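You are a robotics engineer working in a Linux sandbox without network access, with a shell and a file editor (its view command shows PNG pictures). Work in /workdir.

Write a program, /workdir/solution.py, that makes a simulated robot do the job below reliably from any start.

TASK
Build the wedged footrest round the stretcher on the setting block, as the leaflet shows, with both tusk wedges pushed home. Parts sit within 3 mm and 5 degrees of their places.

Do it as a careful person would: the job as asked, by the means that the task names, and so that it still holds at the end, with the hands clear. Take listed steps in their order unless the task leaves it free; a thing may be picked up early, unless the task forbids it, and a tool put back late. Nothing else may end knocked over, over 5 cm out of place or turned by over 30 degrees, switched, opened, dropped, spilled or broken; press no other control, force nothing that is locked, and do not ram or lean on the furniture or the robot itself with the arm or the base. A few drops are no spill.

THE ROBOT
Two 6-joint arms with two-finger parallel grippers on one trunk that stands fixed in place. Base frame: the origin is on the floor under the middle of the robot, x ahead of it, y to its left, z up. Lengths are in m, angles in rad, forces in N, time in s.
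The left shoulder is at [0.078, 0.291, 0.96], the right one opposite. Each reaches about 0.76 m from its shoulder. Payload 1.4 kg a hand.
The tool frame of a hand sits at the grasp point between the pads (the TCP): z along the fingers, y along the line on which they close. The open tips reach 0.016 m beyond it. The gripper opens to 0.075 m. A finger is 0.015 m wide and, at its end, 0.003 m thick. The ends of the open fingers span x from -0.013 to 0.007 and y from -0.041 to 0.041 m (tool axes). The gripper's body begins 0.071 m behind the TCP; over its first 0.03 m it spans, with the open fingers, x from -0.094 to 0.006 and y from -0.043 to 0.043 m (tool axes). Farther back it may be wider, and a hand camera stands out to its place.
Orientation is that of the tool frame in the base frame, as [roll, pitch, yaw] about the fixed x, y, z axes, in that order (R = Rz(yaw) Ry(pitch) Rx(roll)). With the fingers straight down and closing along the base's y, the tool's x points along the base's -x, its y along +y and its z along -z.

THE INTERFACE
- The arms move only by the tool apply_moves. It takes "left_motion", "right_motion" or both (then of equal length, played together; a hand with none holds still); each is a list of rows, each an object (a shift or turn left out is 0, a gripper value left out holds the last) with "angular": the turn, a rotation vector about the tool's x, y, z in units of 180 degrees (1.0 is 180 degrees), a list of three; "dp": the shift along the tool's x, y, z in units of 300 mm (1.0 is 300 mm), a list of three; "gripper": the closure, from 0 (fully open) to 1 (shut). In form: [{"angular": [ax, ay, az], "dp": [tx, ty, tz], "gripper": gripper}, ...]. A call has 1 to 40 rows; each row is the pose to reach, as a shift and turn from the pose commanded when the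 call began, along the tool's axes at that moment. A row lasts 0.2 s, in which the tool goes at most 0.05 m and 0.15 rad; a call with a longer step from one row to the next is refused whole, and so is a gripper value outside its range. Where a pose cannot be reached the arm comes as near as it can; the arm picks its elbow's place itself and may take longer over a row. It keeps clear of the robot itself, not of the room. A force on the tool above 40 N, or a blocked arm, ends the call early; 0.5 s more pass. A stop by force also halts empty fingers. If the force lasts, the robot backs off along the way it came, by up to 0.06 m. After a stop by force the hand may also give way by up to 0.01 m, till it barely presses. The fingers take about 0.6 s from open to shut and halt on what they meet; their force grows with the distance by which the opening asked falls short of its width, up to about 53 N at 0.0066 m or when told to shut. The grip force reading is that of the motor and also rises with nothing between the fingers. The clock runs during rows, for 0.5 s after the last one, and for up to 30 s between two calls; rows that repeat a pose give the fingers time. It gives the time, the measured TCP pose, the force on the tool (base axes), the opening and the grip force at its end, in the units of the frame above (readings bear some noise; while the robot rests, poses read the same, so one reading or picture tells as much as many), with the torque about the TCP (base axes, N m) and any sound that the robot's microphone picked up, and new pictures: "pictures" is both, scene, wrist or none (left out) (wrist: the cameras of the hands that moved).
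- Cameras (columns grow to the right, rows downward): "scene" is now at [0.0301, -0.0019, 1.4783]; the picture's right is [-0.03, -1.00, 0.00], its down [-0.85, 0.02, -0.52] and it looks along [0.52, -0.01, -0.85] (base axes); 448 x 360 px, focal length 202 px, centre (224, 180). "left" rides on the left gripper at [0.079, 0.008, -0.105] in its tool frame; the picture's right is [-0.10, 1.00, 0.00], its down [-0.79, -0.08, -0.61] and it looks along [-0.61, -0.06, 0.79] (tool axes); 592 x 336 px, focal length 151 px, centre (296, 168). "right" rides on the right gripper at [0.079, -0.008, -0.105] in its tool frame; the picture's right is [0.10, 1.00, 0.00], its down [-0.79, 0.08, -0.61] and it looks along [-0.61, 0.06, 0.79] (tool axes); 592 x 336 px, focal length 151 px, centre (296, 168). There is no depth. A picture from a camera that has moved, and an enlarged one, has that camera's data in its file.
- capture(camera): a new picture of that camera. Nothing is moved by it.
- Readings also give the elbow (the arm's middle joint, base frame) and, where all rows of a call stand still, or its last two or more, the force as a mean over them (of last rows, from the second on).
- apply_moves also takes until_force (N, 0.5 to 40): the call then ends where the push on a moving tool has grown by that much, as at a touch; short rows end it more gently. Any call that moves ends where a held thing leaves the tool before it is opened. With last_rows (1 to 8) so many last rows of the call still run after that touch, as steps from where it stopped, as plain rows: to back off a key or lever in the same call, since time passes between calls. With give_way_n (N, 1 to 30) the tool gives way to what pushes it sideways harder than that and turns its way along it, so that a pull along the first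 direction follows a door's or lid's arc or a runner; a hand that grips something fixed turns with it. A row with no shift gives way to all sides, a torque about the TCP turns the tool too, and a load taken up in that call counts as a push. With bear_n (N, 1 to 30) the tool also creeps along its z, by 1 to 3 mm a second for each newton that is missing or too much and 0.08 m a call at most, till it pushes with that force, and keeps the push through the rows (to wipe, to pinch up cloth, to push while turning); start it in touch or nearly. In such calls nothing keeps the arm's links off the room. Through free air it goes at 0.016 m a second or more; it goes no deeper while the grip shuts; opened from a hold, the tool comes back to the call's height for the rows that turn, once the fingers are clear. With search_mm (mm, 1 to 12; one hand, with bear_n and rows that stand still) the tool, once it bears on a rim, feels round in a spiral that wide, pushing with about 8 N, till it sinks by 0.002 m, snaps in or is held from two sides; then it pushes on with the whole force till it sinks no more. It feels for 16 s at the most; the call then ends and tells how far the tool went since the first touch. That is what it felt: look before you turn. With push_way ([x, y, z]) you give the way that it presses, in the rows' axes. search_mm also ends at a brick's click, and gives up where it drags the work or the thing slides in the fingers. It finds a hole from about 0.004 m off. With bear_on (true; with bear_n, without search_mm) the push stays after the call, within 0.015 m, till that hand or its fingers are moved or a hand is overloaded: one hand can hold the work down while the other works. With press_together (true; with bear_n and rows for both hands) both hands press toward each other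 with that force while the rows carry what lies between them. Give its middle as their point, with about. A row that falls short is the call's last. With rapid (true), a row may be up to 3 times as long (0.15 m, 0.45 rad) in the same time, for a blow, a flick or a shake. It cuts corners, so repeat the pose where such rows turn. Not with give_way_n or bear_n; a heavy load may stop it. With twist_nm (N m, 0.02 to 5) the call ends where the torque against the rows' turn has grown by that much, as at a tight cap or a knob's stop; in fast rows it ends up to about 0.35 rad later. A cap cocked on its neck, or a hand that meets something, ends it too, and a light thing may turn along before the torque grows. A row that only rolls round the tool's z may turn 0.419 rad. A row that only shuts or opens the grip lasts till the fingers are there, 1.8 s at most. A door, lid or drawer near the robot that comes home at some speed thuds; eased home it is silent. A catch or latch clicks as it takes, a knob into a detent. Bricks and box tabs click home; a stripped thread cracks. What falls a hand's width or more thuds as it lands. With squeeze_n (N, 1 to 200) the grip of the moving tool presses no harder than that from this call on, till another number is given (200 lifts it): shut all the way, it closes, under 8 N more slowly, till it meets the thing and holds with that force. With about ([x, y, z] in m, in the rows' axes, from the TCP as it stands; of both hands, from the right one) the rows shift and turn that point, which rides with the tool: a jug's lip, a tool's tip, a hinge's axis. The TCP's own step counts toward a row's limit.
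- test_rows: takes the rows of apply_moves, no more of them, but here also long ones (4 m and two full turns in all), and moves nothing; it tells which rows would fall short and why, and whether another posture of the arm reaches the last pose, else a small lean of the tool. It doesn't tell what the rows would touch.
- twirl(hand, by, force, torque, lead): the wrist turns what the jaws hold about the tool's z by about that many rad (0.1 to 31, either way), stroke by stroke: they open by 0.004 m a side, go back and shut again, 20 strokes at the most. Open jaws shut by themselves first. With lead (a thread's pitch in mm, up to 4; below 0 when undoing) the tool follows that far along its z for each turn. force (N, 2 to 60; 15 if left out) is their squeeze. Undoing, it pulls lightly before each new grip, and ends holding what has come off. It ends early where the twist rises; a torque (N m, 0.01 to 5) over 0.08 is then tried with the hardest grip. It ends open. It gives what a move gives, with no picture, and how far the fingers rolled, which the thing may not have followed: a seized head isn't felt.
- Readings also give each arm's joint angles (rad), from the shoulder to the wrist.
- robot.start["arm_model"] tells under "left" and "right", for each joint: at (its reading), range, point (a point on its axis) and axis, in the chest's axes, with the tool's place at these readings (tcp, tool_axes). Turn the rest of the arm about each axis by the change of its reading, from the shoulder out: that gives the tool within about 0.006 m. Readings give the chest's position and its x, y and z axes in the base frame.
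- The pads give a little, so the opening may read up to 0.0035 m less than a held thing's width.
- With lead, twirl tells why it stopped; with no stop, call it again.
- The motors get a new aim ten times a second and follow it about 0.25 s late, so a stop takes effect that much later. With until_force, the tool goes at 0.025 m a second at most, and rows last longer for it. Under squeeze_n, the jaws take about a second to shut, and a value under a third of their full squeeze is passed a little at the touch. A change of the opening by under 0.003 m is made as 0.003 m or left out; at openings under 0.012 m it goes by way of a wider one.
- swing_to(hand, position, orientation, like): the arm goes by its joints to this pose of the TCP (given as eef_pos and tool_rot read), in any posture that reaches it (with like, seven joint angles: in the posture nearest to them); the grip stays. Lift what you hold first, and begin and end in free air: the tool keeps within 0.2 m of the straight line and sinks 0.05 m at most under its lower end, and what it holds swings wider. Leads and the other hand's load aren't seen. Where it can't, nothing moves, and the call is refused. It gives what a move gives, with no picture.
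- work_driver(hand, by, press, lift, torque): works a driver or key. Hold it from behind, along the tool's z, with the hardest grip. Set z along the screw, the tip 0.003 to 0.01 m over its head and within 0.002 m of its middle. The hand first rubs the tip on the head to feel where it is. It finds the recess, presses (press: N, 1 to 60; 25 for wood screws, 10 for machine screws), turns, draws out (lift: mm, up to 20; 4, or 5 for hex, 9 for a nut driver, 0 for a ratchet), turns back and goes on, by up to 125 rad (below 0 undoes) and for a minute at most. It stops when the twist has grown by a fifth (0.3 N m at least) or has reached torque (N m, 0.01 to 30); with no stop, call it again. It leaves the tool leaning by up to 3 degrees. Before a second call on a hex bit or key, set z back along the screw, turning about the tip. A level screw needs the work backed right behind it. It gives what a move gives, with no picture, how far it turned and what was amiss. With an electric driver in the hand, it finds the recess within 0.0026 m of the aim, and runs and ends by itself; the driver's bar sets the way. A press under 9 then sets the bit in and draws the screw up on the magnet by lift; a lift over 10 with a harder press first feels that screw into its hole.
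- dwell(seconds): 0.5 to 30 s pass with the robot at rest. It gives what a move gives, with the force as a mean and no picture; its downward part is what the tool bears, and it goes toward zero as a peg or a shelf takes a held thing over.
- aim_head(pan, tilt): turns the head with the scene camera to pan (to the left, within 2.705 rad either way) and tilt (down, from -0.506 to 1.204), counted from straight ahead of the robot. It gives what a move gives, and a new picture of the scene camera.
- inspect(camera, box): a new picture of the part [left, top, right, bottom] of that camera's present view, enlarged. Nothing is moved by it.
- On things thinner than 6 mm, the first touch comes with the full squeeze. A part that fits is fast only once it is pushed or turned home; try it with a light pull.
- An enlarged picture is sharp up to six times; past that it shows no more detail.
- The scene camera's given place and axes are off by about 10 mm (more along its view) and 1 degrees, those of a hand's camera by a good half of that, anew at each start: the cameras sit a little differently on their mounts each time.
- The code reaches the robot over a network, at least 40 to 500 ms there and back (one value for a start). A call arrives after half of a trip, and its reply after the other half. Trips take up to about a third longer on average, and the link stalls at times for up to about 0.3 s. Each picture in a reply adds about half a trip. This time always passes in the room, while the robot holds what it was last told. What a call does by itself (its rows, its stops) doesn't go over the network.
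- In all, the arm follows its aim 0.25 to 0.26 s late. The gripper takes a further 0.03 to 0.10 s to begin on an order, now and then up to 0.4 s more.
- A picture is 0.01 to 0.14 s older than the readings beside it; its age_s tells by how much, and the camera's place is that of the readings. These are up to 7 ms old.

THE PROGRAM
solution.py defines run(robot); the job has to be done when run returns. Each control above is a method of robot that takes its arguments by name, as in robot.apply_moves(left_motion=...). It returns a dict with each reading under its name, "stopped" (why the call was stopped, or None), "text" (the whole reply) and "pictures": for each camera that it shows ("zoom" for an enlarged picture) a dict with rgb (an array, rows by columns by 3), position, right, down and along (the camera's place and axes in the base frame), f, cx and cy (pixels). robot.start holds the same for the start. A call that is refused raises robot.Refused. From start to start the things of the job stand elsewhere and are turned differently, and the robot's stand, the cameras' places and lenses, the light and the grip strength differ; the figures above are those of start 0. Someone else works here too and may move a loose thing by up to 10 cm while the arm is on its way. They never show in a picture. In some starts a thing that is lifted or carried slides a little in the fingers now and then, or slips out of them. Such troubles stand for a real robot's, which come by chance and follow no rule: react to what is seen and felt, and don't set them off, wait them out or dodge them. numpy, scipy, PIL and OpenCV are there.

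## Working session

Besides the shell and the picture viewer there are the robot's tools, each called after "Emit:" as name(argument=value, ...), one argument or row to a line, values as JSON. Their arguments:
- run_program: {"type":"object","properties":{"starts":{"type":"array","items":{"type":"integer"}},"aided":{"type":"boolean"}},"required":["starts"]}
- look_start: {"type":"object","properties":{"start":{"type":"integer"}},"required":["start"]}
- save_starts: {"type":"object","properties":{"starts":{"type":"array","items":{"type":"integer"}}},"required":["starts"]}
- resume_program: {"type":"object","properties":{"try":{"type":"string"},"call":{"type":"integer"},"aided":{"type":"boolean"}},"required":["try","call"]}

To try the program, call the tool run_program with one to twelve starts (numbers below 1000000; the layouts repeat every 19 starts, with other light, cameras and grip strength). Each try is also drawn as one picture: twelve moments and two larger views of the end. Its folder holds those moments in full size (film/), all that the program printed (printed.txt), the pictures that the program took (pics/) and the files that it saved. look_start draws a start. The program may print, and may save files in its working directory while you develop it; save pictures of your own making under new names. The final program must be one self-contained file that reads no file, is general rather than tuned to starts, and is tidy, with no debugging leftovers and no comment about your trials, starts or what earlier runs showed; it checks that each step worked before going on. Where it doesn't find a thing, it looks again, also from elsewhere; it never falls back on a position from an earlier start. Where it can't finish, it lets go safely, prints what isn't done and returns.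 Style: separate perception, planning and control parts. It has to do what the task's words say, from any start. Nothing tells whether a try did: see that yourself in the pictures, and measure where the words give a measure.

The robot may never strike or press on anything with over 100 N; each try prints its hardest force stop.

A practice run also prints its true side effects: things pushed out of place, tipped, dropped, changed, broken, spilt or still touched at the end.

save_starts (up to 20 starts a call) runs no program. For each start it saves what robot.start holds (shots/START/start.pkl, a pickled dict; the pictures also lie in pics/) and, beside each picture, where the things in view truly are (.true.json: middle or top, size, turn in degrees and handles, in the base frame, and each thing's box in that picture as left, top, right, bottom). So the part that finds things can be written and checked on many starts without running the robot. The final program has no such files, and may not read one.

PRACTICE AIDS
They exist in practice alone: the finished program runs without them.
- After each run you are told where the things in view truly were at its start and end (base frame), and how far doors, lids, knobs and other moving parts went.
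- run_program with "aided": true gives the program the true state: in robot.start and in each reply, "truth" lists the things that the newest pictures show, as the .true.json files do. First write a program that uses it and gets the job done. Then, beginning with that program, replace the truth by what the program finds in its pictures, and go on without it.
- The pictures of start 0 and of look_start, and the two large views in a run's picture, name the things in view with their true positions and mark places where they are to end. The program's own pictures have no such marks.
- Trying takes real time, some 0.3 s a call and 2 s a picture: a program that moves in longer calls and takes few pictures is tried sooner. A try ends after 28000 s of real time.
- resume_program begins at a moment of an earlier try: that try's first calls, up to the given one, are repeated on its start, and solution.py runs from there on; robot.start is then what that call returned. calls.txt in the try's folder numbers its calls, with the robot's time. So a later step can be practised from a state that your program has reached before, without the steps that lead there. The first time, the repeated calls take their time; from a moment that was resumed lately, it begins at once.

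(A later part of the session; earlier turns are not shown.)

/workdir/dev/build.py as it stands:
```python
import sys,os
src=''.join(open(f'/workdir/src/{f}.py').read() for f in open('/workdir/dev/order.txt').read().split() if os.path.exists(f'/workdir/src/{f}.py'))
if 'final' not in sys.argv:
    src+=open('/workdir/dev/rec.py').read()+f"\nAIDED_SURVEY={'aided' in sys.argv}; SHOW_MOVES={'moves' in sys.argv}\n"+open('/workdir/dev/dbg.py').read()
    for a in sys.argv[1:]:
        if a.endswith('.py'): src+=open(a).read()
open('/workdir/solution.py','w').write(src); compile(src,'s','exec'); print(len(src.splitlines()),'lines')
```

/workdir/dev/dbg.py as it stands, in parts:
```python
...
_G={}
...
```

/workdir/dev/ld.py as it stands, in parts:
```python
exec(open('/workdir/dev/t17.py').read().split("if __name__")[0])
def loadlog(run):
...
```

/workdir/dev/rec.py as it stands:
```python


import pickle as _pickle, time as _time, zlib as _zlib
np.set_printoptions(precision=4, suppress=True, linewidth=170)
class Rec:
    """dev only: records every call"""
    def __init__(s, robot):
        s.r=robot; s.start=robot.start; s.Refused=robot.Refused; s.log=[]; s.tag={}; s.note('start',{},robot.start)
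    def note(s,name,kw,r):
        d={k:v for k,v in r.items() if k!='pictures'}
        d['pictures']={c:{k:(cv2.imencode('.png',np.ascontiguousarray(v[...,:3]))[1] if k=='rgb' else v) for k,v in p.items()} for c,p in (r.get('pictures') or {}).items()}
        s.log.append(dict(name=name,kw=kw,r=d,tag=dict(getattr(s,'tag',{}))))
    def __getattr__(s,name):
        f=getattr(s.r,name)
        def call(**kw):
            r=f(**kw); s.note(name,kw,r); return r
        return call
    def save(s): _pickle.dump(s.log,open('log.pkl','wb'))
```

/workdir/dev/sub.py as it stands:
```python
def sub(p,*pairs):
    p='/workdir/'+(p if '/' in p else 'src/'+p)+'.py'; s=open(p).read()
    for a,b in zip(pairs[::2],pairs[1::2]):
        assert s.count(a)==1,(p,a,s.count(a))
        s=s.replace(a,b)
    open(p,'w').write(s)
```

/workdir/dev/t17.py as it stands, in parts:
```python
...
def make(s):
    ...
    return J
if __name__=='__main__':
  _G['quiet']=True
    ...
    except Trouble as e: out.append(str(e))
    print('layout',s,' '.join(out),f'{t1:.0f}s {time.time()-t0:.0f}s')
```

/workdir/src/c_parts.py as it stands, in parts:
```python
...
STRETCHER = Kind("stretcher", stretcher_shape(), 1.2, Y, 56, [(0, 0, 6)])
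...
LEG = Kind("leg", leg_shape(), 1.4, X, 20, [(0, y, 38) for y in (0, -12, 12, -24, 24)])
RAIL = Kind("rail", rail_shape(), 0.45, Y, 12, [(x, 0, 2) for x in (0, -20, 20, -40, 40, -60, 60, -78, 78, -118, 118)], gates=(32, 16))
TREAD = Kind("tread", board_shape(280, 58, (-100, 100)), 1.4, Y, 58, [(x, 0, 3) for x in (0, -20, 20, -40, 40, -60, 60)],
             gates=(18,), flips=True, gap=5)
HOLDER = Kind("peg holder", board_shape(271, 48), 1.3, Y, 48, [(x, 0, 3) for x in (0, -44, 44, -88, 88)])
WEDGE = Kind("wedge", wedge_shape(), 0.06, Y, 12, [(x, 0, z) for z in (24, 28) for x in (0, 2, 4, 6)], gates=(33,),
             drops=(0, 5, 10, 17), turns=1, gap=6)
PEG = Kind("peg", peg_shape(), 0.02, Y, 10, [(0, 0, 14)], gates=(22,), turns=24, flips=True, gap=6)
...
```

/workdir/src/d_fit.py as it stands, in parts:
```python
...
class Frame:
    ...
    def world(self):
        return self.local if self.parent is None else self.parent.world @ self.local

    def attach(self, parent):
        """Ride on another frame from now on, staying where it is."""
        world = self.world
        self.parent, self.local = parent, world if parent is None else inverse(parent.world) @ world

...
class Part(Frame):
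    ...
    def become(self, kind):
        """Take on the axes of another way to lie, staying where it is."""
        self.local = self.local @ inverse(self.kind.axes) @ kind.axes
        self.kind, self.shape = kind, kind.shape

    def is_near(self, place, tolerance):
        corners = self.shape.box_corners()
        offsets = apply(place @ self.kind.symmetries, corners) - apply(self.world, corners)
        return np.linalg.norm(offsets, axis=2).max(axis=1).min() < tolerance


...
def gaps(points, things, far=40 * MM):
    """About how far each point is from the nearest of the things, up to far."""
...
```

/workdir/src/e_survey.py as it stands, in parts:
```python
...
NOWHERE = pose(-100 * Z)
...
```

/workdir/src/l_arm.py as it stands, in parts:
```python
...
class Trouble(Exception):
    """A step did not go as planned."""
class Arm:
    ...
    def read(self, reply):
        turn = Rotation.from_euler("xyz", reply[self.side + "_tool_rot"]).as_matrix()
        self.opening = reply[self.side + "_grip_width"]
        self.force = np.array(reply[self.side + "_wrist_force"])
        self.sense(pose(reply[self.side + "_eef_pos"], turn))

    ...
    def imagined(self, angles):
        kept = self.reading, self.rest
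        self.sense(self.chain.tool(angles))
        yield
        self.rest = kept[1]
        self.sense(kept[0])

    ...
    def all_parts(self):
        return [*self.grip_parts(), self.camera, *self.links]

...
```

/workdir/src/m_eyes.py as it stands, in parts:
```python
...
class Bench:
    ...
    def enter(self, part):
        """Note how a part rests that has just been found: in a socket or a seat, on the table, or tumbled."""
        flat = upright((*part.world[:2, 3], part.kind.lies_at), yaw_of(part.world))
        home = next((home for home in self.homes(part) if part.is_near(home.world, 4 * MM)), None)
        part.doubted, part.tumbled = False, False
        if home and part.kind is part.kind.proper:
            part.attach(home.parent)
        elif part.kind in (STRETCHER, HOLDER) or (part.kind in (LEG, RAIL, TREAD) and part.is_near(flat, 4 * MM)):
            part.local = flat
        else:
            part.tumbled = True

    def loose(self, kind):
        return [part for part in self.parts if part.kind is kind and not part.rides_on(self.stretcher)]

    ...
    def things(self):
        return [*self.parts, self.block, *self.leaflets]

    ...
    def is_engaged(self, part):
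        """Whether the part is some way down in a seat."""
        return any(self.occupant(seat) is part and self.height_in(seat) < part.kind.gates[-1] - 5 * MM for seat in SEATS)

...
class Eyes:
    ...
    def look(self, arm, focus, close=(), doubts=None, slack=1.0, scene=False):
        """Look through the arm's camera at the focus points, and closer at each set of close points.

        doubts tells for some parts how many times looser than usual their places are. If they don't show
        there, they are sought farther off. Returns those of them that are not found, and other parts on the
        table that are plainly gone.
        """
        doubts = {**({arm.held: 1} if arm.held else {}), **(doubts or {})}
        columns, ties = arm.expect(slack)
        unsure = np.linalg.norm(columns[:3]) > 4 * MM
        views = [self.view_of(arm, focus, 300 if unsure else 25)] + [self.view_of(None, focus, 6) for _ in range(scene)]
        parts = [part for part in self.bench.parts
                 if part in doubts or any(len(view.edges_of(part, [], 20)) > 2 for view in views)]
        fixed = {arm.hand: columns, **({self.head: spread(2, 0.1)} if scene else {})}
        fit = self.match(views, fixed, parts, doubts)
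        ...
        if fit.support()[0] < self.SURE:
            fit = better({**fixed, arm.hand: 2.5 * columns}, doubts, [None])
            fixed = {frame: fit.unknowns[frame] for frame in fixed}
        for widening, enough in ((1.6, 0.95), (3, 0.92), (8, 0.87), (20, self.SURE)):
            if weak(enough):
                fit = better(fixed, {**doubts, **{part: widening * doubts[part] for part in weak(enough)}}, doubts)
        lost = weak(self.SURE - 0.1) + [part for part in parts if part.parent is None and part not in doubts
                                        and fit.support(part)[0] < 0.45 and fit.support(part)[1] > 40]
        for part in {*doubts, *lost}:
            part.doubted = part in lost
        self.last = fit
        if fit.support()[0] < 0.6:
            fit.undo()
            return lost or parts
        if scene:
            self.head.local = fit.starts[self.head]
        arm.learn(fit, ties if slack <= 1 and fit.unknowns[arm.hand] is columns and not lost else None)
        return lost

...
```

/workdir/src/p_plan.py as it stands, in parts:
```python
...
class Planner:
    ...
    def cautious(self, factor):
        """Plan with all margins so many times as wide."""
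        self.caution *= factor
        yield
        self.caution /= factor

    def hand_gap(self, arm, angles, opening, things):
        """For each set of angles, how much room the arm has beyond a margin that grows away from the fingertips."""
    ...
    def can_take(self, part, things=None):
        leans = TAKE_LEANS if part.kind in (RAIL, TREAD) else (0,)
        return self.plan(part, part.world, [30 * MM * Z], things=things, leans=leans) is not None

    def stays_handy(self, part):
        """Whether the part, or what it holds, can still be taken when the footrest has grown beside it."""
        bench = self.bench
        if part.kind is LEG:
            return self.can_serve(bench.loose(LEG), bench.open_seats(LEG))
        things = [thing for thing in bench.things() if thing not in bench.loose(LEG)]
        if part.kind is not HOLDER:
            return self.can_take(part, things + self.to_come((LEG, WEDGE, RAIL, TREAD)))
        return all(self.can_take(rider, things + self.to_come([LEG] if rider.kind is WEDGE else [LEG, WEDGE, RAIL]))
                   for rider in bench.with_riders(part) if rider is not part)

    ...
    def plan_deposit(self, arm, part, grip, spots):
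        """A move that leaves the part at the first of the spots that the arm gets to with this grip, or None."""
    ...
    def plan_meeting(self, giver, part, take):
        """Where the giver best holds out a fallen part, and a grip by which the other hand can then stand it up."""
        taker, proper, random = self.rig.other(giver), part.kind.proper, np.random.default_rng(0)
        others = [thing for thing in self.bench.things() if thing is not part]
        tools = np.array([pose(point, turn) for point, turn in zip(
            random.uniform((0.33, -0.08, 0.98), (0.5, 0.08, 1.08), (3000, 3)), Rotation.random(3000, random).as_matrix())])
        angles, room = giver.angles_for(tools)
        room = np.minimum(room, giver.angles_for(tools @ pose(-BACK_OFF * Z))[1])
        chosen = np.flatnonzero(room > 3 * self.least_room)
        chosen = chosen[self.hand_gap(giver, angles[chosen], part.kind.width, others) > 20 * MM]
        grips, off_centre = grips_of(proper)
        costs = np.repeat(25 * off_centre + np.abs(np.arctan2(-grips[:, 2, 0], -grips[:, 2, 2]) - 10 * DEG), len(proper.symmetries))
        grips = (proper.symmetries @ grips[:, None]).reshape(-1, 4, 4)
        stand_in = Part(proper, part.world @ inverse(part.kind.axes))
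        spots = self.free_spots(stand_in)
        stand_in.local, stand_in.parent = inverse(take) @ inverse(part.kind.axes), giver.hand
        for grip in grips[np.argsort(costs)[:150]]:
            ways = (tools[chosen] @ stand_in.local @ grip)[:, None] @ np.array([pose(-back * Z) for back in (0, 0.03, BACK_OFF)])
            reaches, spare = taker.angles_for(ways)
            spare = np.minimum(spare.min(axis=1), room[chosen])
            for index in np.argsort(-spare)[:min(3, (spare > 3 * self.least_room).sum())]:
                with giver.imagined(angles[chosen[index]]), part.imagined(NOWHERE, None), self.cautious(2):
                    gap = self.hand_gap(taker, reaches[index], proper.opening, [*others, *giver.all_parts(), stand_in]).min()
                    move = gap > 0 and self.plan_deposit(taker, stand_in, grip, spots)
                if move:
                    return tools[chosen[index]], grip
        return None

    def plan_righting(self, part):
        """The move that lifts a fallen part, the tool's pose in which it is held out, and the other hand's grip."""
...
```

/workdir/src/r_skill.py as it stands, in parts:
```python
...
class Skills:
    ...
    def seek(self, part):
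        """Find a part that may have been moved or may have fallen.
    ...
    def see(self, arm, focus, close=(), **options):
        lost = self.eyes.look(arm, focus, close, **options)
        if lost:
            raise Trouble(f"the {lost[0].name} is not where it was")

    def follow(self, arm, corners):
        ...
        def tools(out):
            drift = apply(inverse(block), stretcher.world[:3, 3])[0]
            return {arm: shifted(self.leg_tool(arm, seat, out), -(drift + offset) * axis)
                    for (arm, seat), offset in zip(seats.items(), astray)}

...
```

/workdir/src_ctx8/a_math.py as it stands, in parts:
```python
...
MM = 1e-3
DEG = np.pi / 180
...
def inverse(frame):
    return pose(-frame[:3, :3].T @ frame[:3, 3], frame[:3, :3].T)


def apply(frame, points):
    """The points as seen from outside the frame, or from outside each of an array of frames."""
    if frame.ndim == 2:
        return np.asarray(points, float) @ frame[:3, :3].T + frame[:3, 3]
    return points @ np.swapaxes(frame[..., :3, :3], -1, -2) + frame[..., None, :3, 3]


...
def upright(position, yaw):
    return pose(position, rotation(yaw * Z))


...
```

```bash
cd /workdir; cat > /tmp/e4.py <<'E'
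exec(open('dev/sub.py').read())
sub('m_eyes','''        part.doubted, part.tumbled = False, False
        if home and part.kind is part.kind.proper:
            part.attach(home.parent)
        elif part.kind in (STRETCHER, HOLDER) or (part.kind in (LEG, RAIL, TREAD) and part.is_near(flat, 4 * MM)):
            part.local = flat
        else:
            part.tumbled = True
''','''        part.doubted, part.tumbled = False, False
        if part.kind is part.kind.proper and (home or (self.is_engaged(part) and part.world[2, 2] > 0.99)):
            part.attach(home.parent if home else self.stretcher)
        elif part.kind is HOLDER or part.is_near(flat, 3.5 * MM):
            part.local, part.tumbled = flat, part.kind not in (HOLDER, LEG, RAIL, TREAD)
        else:
            part.tumbled = True
''','''        for part in {*doubts, *lost}:
            part.doubted = part in lost
''','','''            return lost or parts
''','''            return lost or None
''','''        there, they are sought farther off. Returns those of them that are not found, and other parts on the
        table that are plainly gone.
''','''        there, they are sought farther off. Returns those of them that are not found, and other parts on the
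        table that are plainly gone; None if the views don't match and no part is to blame.
''')
sub('r_skill','''        if lost:
            raise Trouble(f"the {lost[0].name} is not where it was")
''','''        if lost is None:
            raise Trouble(f"the {arm.side} camera does not show what it should")
        for part in lost:
            part.doubted = True
        if lost:
            raise Trouble(f"the {lost[0].name} is not where it was")
''')
sub('s_job','''        bench = self.bench
        for part in lost:
            part.doubted = True
        for part in bench.parts:
            if part.doubted:
                self.skills.seek(part)
        if bench.holder_home is None or not bench.holder.is_near(bench.holder_home, 0.07):
''','''        bench, holder_place = self.bench, self.bench.holder.world
        for part in bench.parts:
            part.doubted = (part.doubted or part in lost) and part is not bench.stretcher
        for part in bench.parts:
            if part.doubted:
                self.skills.seek(part)
        if bench.holder_home is None or not bench.holder.is_near(holder_place, 12 * MM):
''')
sub('p_plan','''                with giver.imagined(angles[chosen[index]]), part.imagined(NOWHERE, None), self.cautious(2):
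                    gap = self.hand_gap(taker, reaches[index], proper.opening, [*others, *giver.all_parts(), stand_in]).min()
                    move = gap > 0 and self.plan_deposit(taker, stand_in, grip, spots)
                if move:
                    return tools[chosen[index]], grip
''','''                with giver.imagined(angles[chosen[index]]), self.cautious(2):
                    gap = self.hand_gap(taker, reaches[index], proper.opening, [*others, *giver.all_parts(), stand_in]).min()
                if gap > 0:
                    with part.imagined(NOWHERE, None), self.cautious(1.2):
                        if self.plan_deposit(taker, stand_in, grip, spots):
                            return tools[chosen[index]], grip
                    break
''')
E
python3 /tmp/e4.py; python3 dev/build.py moves
cat > dev/t39.py <<'E'
exec(open('/workdir/dev/t17.py').read().split("if __name__")[0])
_G['quiet']=True
for s in map(int,sys.argv[1:]):
    rng=np.random.default_rng(s); out=[]
    for proper in (LEG,RAIL,PEG,WEDGE):
      for kind in proper.fallen:
        J=make(s%19); b=J.bench; p=b.loose(proper)[rng.integers(2)]; p.attach(None); c=p.world[:2,3].copy(); p.become(kind); p.tumbled=True
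        for k in range(500):
            p.local=upright((*(c+rng.normal(0,0.04,2)),kind.lies_at),rng.uniform(0,7))
            if gaps(apply(p.world,p.shape.skin),[t for t in b.things() if t is not p]).min()>0.002 and p.local[0,3]>0.23: break
        t0=time.time(); ok=J.planner.can_take(p); r=J.planner.plan_righting(p); d=''
        if r:
            m,T,g=r; B=T@inverse(m.take)@inverse(kind.axes)@g; t=p.world@m.take
            d=f"{m.arm.side} tilt {np.arctan2(-t[2,0],-t[2,2])/DEG:.0f} zA {np.round(T[:3,2],1)} zB {np.round(B[:3,2],1)} at {np.round(T[:3,3],2)} grip {np.round(g[:3,3]*1e3)}"
        print(s,p.name,proper.fallen.index(kind),np.round(p.world[:2,3],2),ok,bool(r),d,f'{time.time()-t0:.0f}s')
E
(python3 dev/t39.py 10 11 & python3 dev/t39.py 12 13; wait)
```

```text
2633 lines
10 leg 0 [ 0.47 -0.24] True True right tilt 10 zA [ 0.5  0.8 -0.3] zB [ 0.7 -0.6 -0.4] at [ 0.49 -0.01  1.06] grip [-0. -1. 46.] 1s
10 rail 0 [ 0.52 -0.41] True True right tilt 10 zA [ 0.6  0.7 -0.5] zB [ 0.7 -0.7 -0.1] at [ 0.41 -0.08  1.03] grip [ 1. -0. 10.] 2s
10 rail 1 [ 0.32 -0.32] True True right tilt 10 zA [ 0.5  0.9 -0. ] zB [ 0.2 -1.   0.1] at [ 0.48 -0.06  1.05] grip [ 4. -0.  9.] 2s
10 peg 0 [0.27 0.04] True True left tilt -10 zA [-0.  -0.9 -0.4] zB [ 0.9  0.2 -0.3] at [0.41 0.   1.02] grip [ 1.  1. 22.] 0s
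10 wedge 0 [ 0.28 -0.15] True True left tilt 10 zA [ 0.7 -0.7 -0.1] zB [ 0.5  0.6 -0.6] at [ 0.49 -0.02  1.02] grip [ 1. -0. 32.] 0s
10 wedge 1 [0.34 0.19] False False  0s
10 wedge 2 [0.33 0.17] True True left tilt 20 zA [ 0.4 -0.8 -0.4] zB [ 0.6  0.8 -0.1] at [ 0.46 -0.01  1.08] grip [-3.  0. 32.] 0s
10 wedge 3 [0.45 0.11] False False  0s
11 leg 0 [0.3 0.2] True True left tilt 10 zA [-0.3 -0.8 -0.4] zB [ 0.8  0.1 -0.6] at [ 0.35 -0.05  0.99] grip [-0. -1. 46.] 1s
11 rail 0 [ 0.54 -0.39] True True right tilt 10 zA [ 0.6  0.7 -0.5] zB [ 0.7 -0.7 -0.1] at [ 0.41 -0.08  1.03] grip [ 1. -0. 10.] 2s
11 rail 1 [ 0.54 -0.38] True True right tilt 10 zA [ 0.5  0.9 -0. ] zB [ 0.2 -1.   0.1] at [ 0.48 -0.06  1.05] grip [ 4. -0.  9.] 1s
11 peg 0 [0.43 0.02] True True left tilt -0 zA [ 0.3 -0.5 -0.8] zB [ 0.9  0.4 -0. ] at [0.45 0.02 1.06] grip [ 1.  1. 22.] 1s
11 wedge 0 [ 0.37 -0.13] True True left tilt 40 zA [ 0.4 -0.9 -0.2] zB [ 0.4  0.9 -0.4] at [ 0.37 -0.07  1.01] grip [ 1. -0. 32.] 0s
11 wedge 1 [0.44 0.  ] True True left tilt 20 zA [ 0.4 -0.8 -0.4] zB [ 0.4  0.8 -0.4] at [0.42 0.02 1.06] grip [ 1. -0. 32.] 0s
11 wedge 2 [0.41 0.23] True True left tilt -10 zA [ 0.3 -0.7 -0.6] zB [ 0.8  0.6 -0.1] at [0.44 0.05 1.03] grip [-4.  0. 31.] 1s
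11 wedge 3 [ 0.36 -0.14] False False  0s
12 leg 0 [ 0.6  -0.21] True True right tilt 30 zA [ 0.5  0.8 -0.3] zB [ 0.7 -0.5 -0.4] at [ 0.49 -0.01  1.06] grip [-0. -1. 46.] 2s
12 rail 0 [ 0.44 -0.05] True True right tilt 10 zA [ 0.6  0.7 -0.5] zB [ 0.7 -0.7 -0.1] at [ 0.41 -0.08  1.03] grip [ 1. -0. 10.] 2s
12 rail 1 [ 0.47 -0.37] True True right tilt 10 zA [ 0.5  0.9 -0. ] zB [ 0.2 -1.   0.1] at [ 0.48 -0.06  1.05] grip [ 4. -0.  9.] 1s
12 peg 0 [0.31 0.12] True True left tilt 10 zA [ 0.3 -0.7 -0.6] zB [ 0.7  0.3 -0.6] at [0.44 0.05 1.03] grip [ 2.  2. 22.] 1s
12 wedge 0 [ 0.34 -0.11] True True left tilt 10 zA [ 0.7 -0.7 -0.1] zB [ 0.5  0.6 -0.6] at [ 0.49 -0.02  1.02] grip [ 1. -0. 32.] 0s
12 wedge 1 [ 0.3  -0.06] True True left tilt 10 zA [ 0.4 -0.8 -0.4] zB [ 0.5  0.7 -0.5] at [0.42 0.02 1.06] grip [ 1. -0. 32.] 0s
12 wedge 2 [0.42 0.22] True True left tilt 10 zA [ 0.5 -0.8 -0.3] zB [ 0.6  0.7 -0.5] at [ 0.4  -0.07  1.08] grip [-4.  0. 31.] 1s
12 wedge 3 [ 0.31 -0.08] True True left tilt 10 zA [ 0.2 -0.8 -0.6] zB [ 0.9  0.3 -0.3] at [ 0.38 -0.05  1.01] grip [ 1. -0. 32.] 0s
13 leg 0 [ 0.61 -0.15] True True right tilt 30 zA [ 0.8  0.6 -0.1] zB [ 0.1 -0.7 -0.7] at [0.34 0.04 1.01] grip [-0. -4. 45.] 1s
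13 rail 0 [ 0.5  -0.34] True True right tilt 10 zA [ 0.6  0.7 -0.5] zB [ 0.7 -0.7 -0.1] at [ 0.41 -0.08  1.03] grip [ 1. -0. 10.] 1s
13 rail 1 [ 0.48 -0.33] True True right tilt 10 zA [0.2 1.  0.1] zB [-0.1 -0.9 -0.3] at [0.35 0.02 1.08] grip [ 3. -0. 10.] 1s
13 peg 0 [0.28 0.16] True True right tilt 20 zA [ 0.9  0.5 -0.1] zB [ 0.  -0.6 -0.8] at [0.36 0.   1.  ] grip [ 1.  1. 22.] 0s
13 wedge 0 [0.35 0.2 ] False False  0s
13 wedge 1 [ 0.46 -0.13] False False  0s
13 wedge 2 [ 0.35 -0.09] True True left tilt 10 zA [ 0.4 -0.8 -0.4] zB [ 0.7  0.7 -0.3] at [0.42 0.02 1.06] grip [-1.  0. 32.] 0s
13 wedge 3 [ 0.3  -0.11] True True right tilt 10 zA [-0.1  0.8 -0.6] zB [ 0.9 -0.1 -0.4] at [0.37 0.06 1.02] grip [-1.  0. 32.] 0s
```

```bash
cd /workdir; ls; wc -l src/*; cat dev/order.txt; ls dev
```

```text
dev
mont.py
pics
runs
shots
solution.py
src
src_ctx8
start0
v
    98 src/a_math.py
    98 src/b_shape.py
    24 src/c_hand.py
   116 src/c_parts.py
    37 src/c_parts0.py
   342 src/d_fit.py
   207 src/e_survey.py
    89 src/k_kin.py
   237 src/l_arm.py
   276 src/m_eyes.py
   419 src/p_plan.py
   436 src/r_skill.py
   182 src/s_job.py
  2561 total
a_math b_shape c_parts c_hand d_fit e_survey k_kin l_arm m_eyes p_plan r_skill s_job
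aid.py
base0.py
build.py
dbg.py
e1.py
e2.py
e3.py
e4.py
e5.py
e6.py
g.pkl
grid.py
help0.py
inj.py
kin0.py
ld.py
lib.py
order.txt
poses.pkl
rec.py
rect.py
relook.py
shp.py
sm.sh
sub.py
t1.py
t10.py
t11.py
t12.py
t13.py
t14.py
t15.py
t16.py
t17.py
t18.py
t19.py
t2.py
t20.py
t21.py
t22.py
t23.py
t24.py
t25.py
t26.py
t27.py
t28.py
t29.py
t3.py
t30.py
t31.py
t32.py
t33.py
t34.py
t35.py
t36.py
t37.py
t38.py
t39.py
t4.py
t5.py
t6.py
t7.py
t8.py
t9.py
vt.py
x1.py
x2.py
x3.py
x4.py
x5.py
x6.py
```

```bash
cd /workdir; cat src/a_math.py src/b_shape.py src/c_parts.py src/c_hand.py
```

```text
"""Builds the wedged footrest round the stretcher on the setting block.

The file has four parts: geometry, perception (shapes fitted to picture edges), control (the
soft arms) and planning (grasps, ways and the steps of the leaflet).
"""
import contextlib
import functools
import itertools

import cv2
import numpy as np
from scipy.spatial import ConvexHull
from scipy.spatial.transform import Rotation

# ======================================================================================
# Geometry
# ======================================================================================

MM = 1e-3
DEG = np.pi / 180
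X, Y, Z = np.eye(3)


def rotation(vector):
    return cv2.Rodrigues(np.asarray(vector, float))[0]


def rotation_vector(matrix):
    skew = np.array([matrix[2, 1] - matrix[1, 2], matrix[0, 2] - matrix[2, 0], matrix[1, 0] - matrix[0, 1]]) / 2
    sine, cosine = np.linalg.norm(skew), (np.trace(matrix) - 1) / 2
    if cosine > -0.9:
        return skew * (np.arctan2(sine, cosine) / sine if sine > 1e-12 else 1.0)
    return cv2.Rodrigues(np.array(matrix))[0].ravel()


def pose(position=(0, 0, 0), turn=np.eye(3)):
    result = np.eye(4)
    result[:3, :3], result[:3, 3] = turn, position
    return result


def inverse(frame):
    return pose(-frame[:3, :3].T @ frame[:3, 3], frame[:3, :3].T)


def apply(frame, points):
    """The points as seen from outside the frame, or from outside each of an array of frames."""
    if frame.ndim == 2:
        return np.asarray(points, float) @ frame[:3, :3].T + frame[:3, 3]
    return points @ np.swapaxes(frame[..., :3, :3], -1, -2) + frame[..., None, :3, 3]


def shifted(frame, shift):
    return pose(frame[:3, 3] + shift, frame[:3, :3])


def stepped(frame, step):
    """The frame shifted by step[:3] and turned about its own origin by step[3:], in outer axes."""
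    return pose(frame[:3, 3] + step[:3], rotation(step[3:]) @ frame[:3, :3])


def difference(frame, start):
    """The step that leads from start to frame."""
    return np.r_[frame[:3, 3] - start[:3, 3], rotation_vector(frame[:3, :3] @ start[:3, :3].T)]


def turned_about(frame, point, vector):
    turn = rotation(vector)
    return pose(point + turn @ (frame[:3, 3] - point), turn @ frame[:3, :3])


def between(start, end, count):
    """Poses on the straight way from start to end, the start left out."""
    step = difference(end, start)
    return [stepped(start, step * share) for share in np.arange(1, count + 1) / count]


def upright(position, yaw):
    return pose(position, rotation(yaw * Z))


def unit(vector):
    vector = np.asarray(vector, float)
    return vector / np.maximum(np.linalg.norm(vector, axis=-1, keepdims=True), 1e-12)


def squared(matrix):
    """The rotation nearest to a matrix of rounded numbers."""
    left, _, right = np.linalg.svd(matrix)
    return left @ right


def yaw_of(frame):
    return np.arctan2(frame[1, 0], frame[0, 0])


def wrapped(angle, period=2 * np.pi):
    return (angle + period / 2) % period - period / 2


# ======================================================================================
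# Perception: the shapes of things
# ======================================================================================

CREASE, OUTLINE_ONLY, RIM = 0, 1, 2


class Shape:
    """Points along a thing's edges with the two faces that meet there, and convex solids that fill it.

    Measures are given in mm and kept in m.
    """

    SPACING = 0.7 * MM

    def __init__(self, grain=8):
        self.samples = np.zeros((0, 13))
        self.solids = []
        self.skin = np.zeros((0, 3))
        self.grain = grain * MM

    def add_edge(self, start, end, normal, other_normal, kind=CREASE):
        start, end = np.asarray(start, float) * MM, np.asarray(end, float) * MM
        count = max(1, round(np.linalg.norm(end - start) / self.SPACING))
        points = start + np.outer((np.arange(count) + 0.5) / count, end - start)
        common = np.r_[unit(end - start), unit(normal), unit(other_normal), kind]
        self.samples = np.vstack([self.samples, np.hstack([points, np.tile(common, (count, 1))])])

    def add_solid(self, corners):
        corners = np.asarray(corners, float) * MM
        hull = ConvexHull(corners)
        self.solids.append(np.unique(hull.equations.round(7), axis=0))
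        points = [corners[hull.vertices]]
        for triangle in corners[hull.simplices]:
            count = int(2 * np.ptp(triangle, axis=0).max() / self.grain) + 1
            shares = np.array([(a, b, count - a - b) for a in range(count + 1) for b in range(count + 1 - a)])
            points.append(shares @ triangle / count)
        points = np.vstack(points)
        spaced = np.unique(np.round(points / self.grain), axis=0, return_index=True)[1]
        self.skin = np.vstack([self.skin, points[np.union1d(spaced, np.arange(len(hull.vertices)))]])
        self.low, self.high = self.skin.min(axis=0), self.skin.max(axis=0)
        return self

    def add_box(self, xs, ys, zs):
        return self.add_solid(list(itertools.product(xs, ys, zs)))

    def add_plate(self, outline, axes, half, hole=False, faces=(1, -1)):
        """The edges of a counter-clockwise outline in axes[0] and axes[1], drawn out along axes[2]."""
        first, second, across = axes
        points = np.array(outline) @ [first, second]
        ends = np.roll(points, -1, axis=0)
        walls = unit(np.cross(ends - points, np.cross(first, second))) * (-1 if hole else 1)
        for index, (start, end, wall) in enumerate(zip(points, ends, walls)):
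            for side in faces:
                lift = side * half * across
                self.add_edge(start + lift, end + lift, side * across, wall, RIM if hole else CREASE)
            before = walls[index - 1]
            if not hole and before @ wall < 0.9 and before @ (end - start) < 0:
                self.add_edge(start - half * across, start + half * across, before, wall)

    def add_convex(self, corners, smooth=0.9):
        """A convex piece; where its faces meet at a flat angle the edge shows only as an outline."""
        corners = np.asarray(corners, float)
        hull = ConvexHull(corners)
        for face, (triangle, neighbours) in enumerate(zip(hull.simplices, hull.neighbors)):
            for corner, neighbour in enumerate(neighbours):
                normal, other = hull.equations[face, :3], hull.equations[neighbour, :3]
                if neighbour > face and normal @ other < 0.99999:
                    start, end = corners[np.delete(triangle, corner)]
                    self.add_edge(start, end, normal, other, OUTLINE_ONLY if normal @ other > smooth else CREASE)
        return self.add_solid(corners)

    def turned(self, axes):
        """The same shape in other axes, given as columns."""
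        shape = Shape()
        shape.samples = np.c_[(self.samples[:, :12].reshape(-1, 4, 3) @ axes).reshape(-1, 12), self.samples[:, 12]]
        shape.solids, shape.skin = [np.c_[planes[:, :3] @ axes, planes[:, 3]] for planes in self.solids], self.skin @ axes
        shape.low, shape.high = shape.skin.min(axis=0), shape.skin.max(axis=0)
        return shape

    def box_corners(self):
        return np.array(list(itertools.product(*zip(self.low, self.high))))


def circle(centre, radius, count=24):
    angles = np.arange(count) * 2 * np.pi / count
    return np.array(centre) + radius * np.c_[np.cos(angles), np.sin(angles)]


def rectangle(xs, ys):
    return [(min(xs), min(ys)), (max(xs), min(ys)), (max(xs), max(ys)), (min(xs), max(ys))]


def mirrored(half):
    """A whole outline from its right half, given from the bottom upward."""
    return half + [(-u, v) for u, v in reversed(half) if u != 0]


TABLE = 0.74


class Kind:
    """A sort of part: its shape, the turns after which it looks the same, and how the fingers take it.

    They close along the axis across, on the given width, from a gap to either side, with their pads
    at one of the holds. It goes into its seat from above and must find an opening at each of the heights
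    called gates. If the hand has no room down there, it lets go at one of the heights called drops.
    """

    def __init__(self, name, shape, weight, across, width, holds=(), gates=(0,), drops=(0,), turns=2, flips=False, gap=7):
        self.name, self.shape, self.weight, self.across, self.turns = name, shape, weight, across, turns
        self.width, self.holds, self.gates, self.gap = width * MM, np.array(holds) * MM, np.array(gates) * MM, gap * MM
        self.drops, self.opening, self.lies_at = np.array(drops) * MM, self.width + 2 * self.gap, TABLE - shape.low[2]
        self.symmetries = np.array([pose(turn=rotation(2 * np.pi * step / turns * Z) @ rotation(flip * np.pi * X))
                                    for flip in range(1 + flips) for step in range(turns)])
        self.proper, self.axes, self.fallen = self, np.eye(4), []

    def may_fall(self, up, across, width, holds):
        """Add a way in which it may come to lie, as a kind of its own with axes of its own."""
        axes = np.array([np.cross(unit(across), unit(up)), unit(across), unit(up)]).T
        holds = [hold @ axes + rise * Z for rise in (0, 2) for hold in np.array(holds)]
        kind = Kind(self.name, self.shape.turned(axes), self.weight, Y, width, holds, turns=1, gap=6)
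        kind.proper, kind.axes = self, pose(turn=axes)
        self.fallen.append(kind)


def leg_shape():
    shape = Shape()
    radius = (42.5 ** 2 + 25.6 ** 2) / (2 * 25.6)
    arch = [(radius * np.sin(angle), -34.3 - radius + radius * np.cos(angle))
            for angle in np.linspace(0, np.arcsin(42.5 / radius), 9)]
    notch = [(59.5, 60), (58.8, 59.2), (58.8, 44), (45.9, 44), (45.9, 59.2), (45.2, 60)]
    shape.add_plate(mirrored(arch + [(68, -60), (68, 60)] + notch), (Y, Z, X), 10)
    shape.add_plate(rectangle((-21.2, 21.2), (-10.6, 9.2)), (Y, Z, X), 10, hole=True)
    for side in (1, -1):
        shape.add_plate(circle((0, side * 35), 5.6), (X, Y, Z), 60, hole=True, faces=(1,))
        for ys, zs in (((43, 68), (-60, 44)), ((59.2, 68), (44, 60)), ((21.5, 44), (-38, 44))):
            shape.add_box((-10, 10), side * np.array(ys), zs)
    return shape.add_box((-10, 10), (-45.5, 45.5), (9.5, 60)).add_box((-10, 10), (-39, 39), (-33, -11.5))


def stretcher_shape():
    shape = Shape()
    tenon = [(90, -28), (90, -20), (141, -20), (142, -19), (142, 19), (141, 20), (90, 20), (90, 28)]
    shape.add_plate(mirrored(tenon), (X, Y, Z), 9)
    for side in (1, -1):
        shape.add_plate(rectangle((side * 108.8, side * 123.5), (-6.8, 6.8)), (X, Y, Z), 9, hole=True, faces=(1,))
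    shape.add_box((-90, 90), (-28, 28), (-9, 9)).add_box((-142, 142), (-19.5, 19.5), (-9, 9))
    return shape


def rail_shape():
    shape = Shape()
    notch = [(88.4, -16), (89.4, -15), (89.4, 0), (110.8, 0), (110.8, -15), (111.8, -16)]
    shape.add_plate(mirrored(notch + [(130, -16), (130, 16)]), (X, Z, Y), 6)
    for xs, zs in (((-130, 130), (0, 16)), ((-88, 88), (-16, 0)), ((112, 130), (-16, 0)), ((-130, -112), (-16, 0))):
        shape.add_box(xs, (-6, 6), zs)
    return shape


def board_shape(length, width, holes=()):
    shape = Shape()
    shape.add_plate(rectangle((-length / 2, length / 2), (-width / 2, width / 2)), (X, Y, Z), 9)
    for hole in holes:
        shape.add_plate(circle((hole, 0), 5.4), (X, Y, Z), 9, hole=True)
    return shape.add_box((-length / 2, length / 2), (-width / 2, width / 2), (-9, 9))


def wedge_shape():
    """Its straight face, which belongs against the leg, looks along -x."""
    return Shape(grain=5).add_convex([(x, y, z) for x, z in ((-8, 32), (8, 32), (-8, -32), (1, -32)) for y in (-6, 6)])


def peg_shape():
    rings = ((3.8, -20), (4.9, -18.9), (4.9, 18.9), (3.8, 20))
    return Shape(grain=5).add_convex([(x, y, z) for radius, z in rings for x, y in circle((0, 0), radius, 16)], 0.6)


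STRETCHER = Kind("stretcher", stretcher_shape(), 1.2, Y, 56, [(0, 0, 6)])
STRETCHER.lies_at += 50 * MM
LEG = Kind("leg", leg_shape(), 1.4, X, 20, [(0, y, 38) for y in (0, -12, 12, -24, 24)])
RAIL = Kind("rail", rail_shape(), 0.45, Y, 12, [(x, 0, 2) for x in (0, -20, 20, -40, 40, -60, 60, -78, 78, -118, 118)], gates=(32, 16))
TREAD = Kind("tread", board_shape(280, 58, (-100, 100)), 1.4, Y, 58, [(x, 0, 3) for x in (0, -20, 20, -40, 40, -60, 60)],
             gates=(18,), flips=True, gap=5)
HOLDER = Kind("peg holder", board_shape(271, 48), 1.3, Y, 48, [(x, 0, 3) for x in (0, -44, 44, -88, 88)])
WEDGE = Kind("wedge", wedge_shape(), 0.06, Y, 12, [(x, 0, z) for z in (24, 28) for x in (0, 2, 4, 6)], gates=(33,),
             drops=(0, 5, 10, 17), turns=1, gap=6)
PEG = Kind("peg", peg_shape(), 0.02, Y, 10, [(0, 0, 14)], gates=(22,), turns=24, flips=True, gap=6)
LEG.may_fall(X, Z, 25, [(1, y, -23) for y in (7, -7)])
RAIL.may_fall(Y, Z, 32, [(x, 3.5, 0) for x in (60, -60, 78, -78, 40, -40)])
RAIL.may_fall(-Z, Y, 12, [(x, 0, -2) for x in (60, -60, 78, -78, 40, -40)])
PEG.may_fall(X, Y, 10, [(4.5, 0, z) for z in (-13, 13)])
WEDGE.may_fall(X, Y, 12, [(1.5, 0, -20)])
WEDGE.may_fall((-64, 0, 7), Y, 12, [(-7.3, 0, -20)])
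WEDGE.may_fall(Y, (64, 0, -3.5), 11, [(-2.8, 3.5, -20)])
WEDGE.may_fall(-Y, (64, 0, -3.5), 11, [(-2.8, -3.5, -20)])
BLOCK = Shape().add_box((-46, 46), (-36, 36), (-59, -4))

IN_HOLDER = {PEG: [pose((x * MM, 0, 17 * MM)) for x in (-66, -22, 22, 66)],
             WEDGE: [upright((x * MM, 0, 28 * MM), yaw) @ pose(2.8 * MM * X) for yaw in (0, np.pi) for x in (-111.5, 111.5)]}


def place_of(kind, end=0, side=0):
    """Where a part belongs, in the stretcher's axes: at which end, and to which side."""
    along, across, up = {LEG: (100, 0, 1), WEDGE: (118, 0, 6.5), RAIL: (0, 52.5, 45),
                         PEG: (100, 35, 59), TREAD: (0, 35, 70)}[kind]
    return upright(np.array([end * along, side * across, up]) * MM, np.pi if end < 0 else 0)


SIGNS = (1, -1)
SEATS = [*((LEG, end, 0) for end in SIGNS), *((WEDGE, end, 0) for end in SIGNS), *((RAIL, 0, side) for side in SIGNS),
         *((PEG, end, side) for side in SIGNS for end in SIGNS), *((TREAD, 0, side) for side in SIGNS)]


def finger_shape(side):
    """A finger in the tool's axes, its pad at y = 0; its outline serves to find how the camera sits."""
    shape, flip = Shape(grain=6), np.array([1, side, 1])
    shape.add_edge(flip * (6.8, 2.0, 11), flip * (7.45, 5.6, -11), X, X)
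    shape.add_edge(flip * (8.1, 6.2, -16), flip * (8.5, 18.65, -46), X, X)
    shape.add_edge(flip * (-8.0, -0.15, 14), flip * (-38, 1.05, -20), -side * Y, -side * Y)
    shape.add_edge(flip * (5.8, 0, 15.2), flip * (-4.5, 0, 15.7), -side * Y, -side * Y)
    waist = [(7.4, 1, -14), (7.4, 5.8, -14), (-35, 1, -14), (-35, 5.8, -14)]
    shape.add_solid(flip * np.array([(6, 0.2, 16), (-5.5, 0.2, 16), (6, 2, 16), (-5.5, 2, 16), *waist]))
    shape.grain = 10 * MM
    shape.add_solid(flip * np.array([*waist, (8.5, 3, -54), (8.5, 22, -54), (-84, 3, -54), (-84, 22, -54)]))
    return shape.add_box((-94, 9), (0, side * 25), (-54, -71))


FINGERS = {side: finger_shape(side) for side in (1, -1)}
PALM = Shape(grain=14).add_box((-94, 8), (-48, 48), (-101, -60)).add_box((-74, -14), (-30, 30), (-101, -200))
CAMERA = Shape(grain=12).add_box((-14, 14), (-14, 14), (-24, 3))
UPPER_ARM = Shape(grain=30).add_box((-42, 42), (-42, 42), (-20, 300))
FOREARM = Shape(grain=25).add_box((-45, 45), (-35, 35), (0, 280))
WRIST = Shape(grain=20).add_box((-50, 50), (-38, 38), (-30, 108))
TRUNK = Shape(grain=100).add_box((-100, 70), (-240, 240), (700, 1550))
TRUNK.add_solid([(x, y, z) for x, z in ((-100, 700), (172, 700), (172, 859), (154, 877), (-100, 877)) for y in (-450, 450)])
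```

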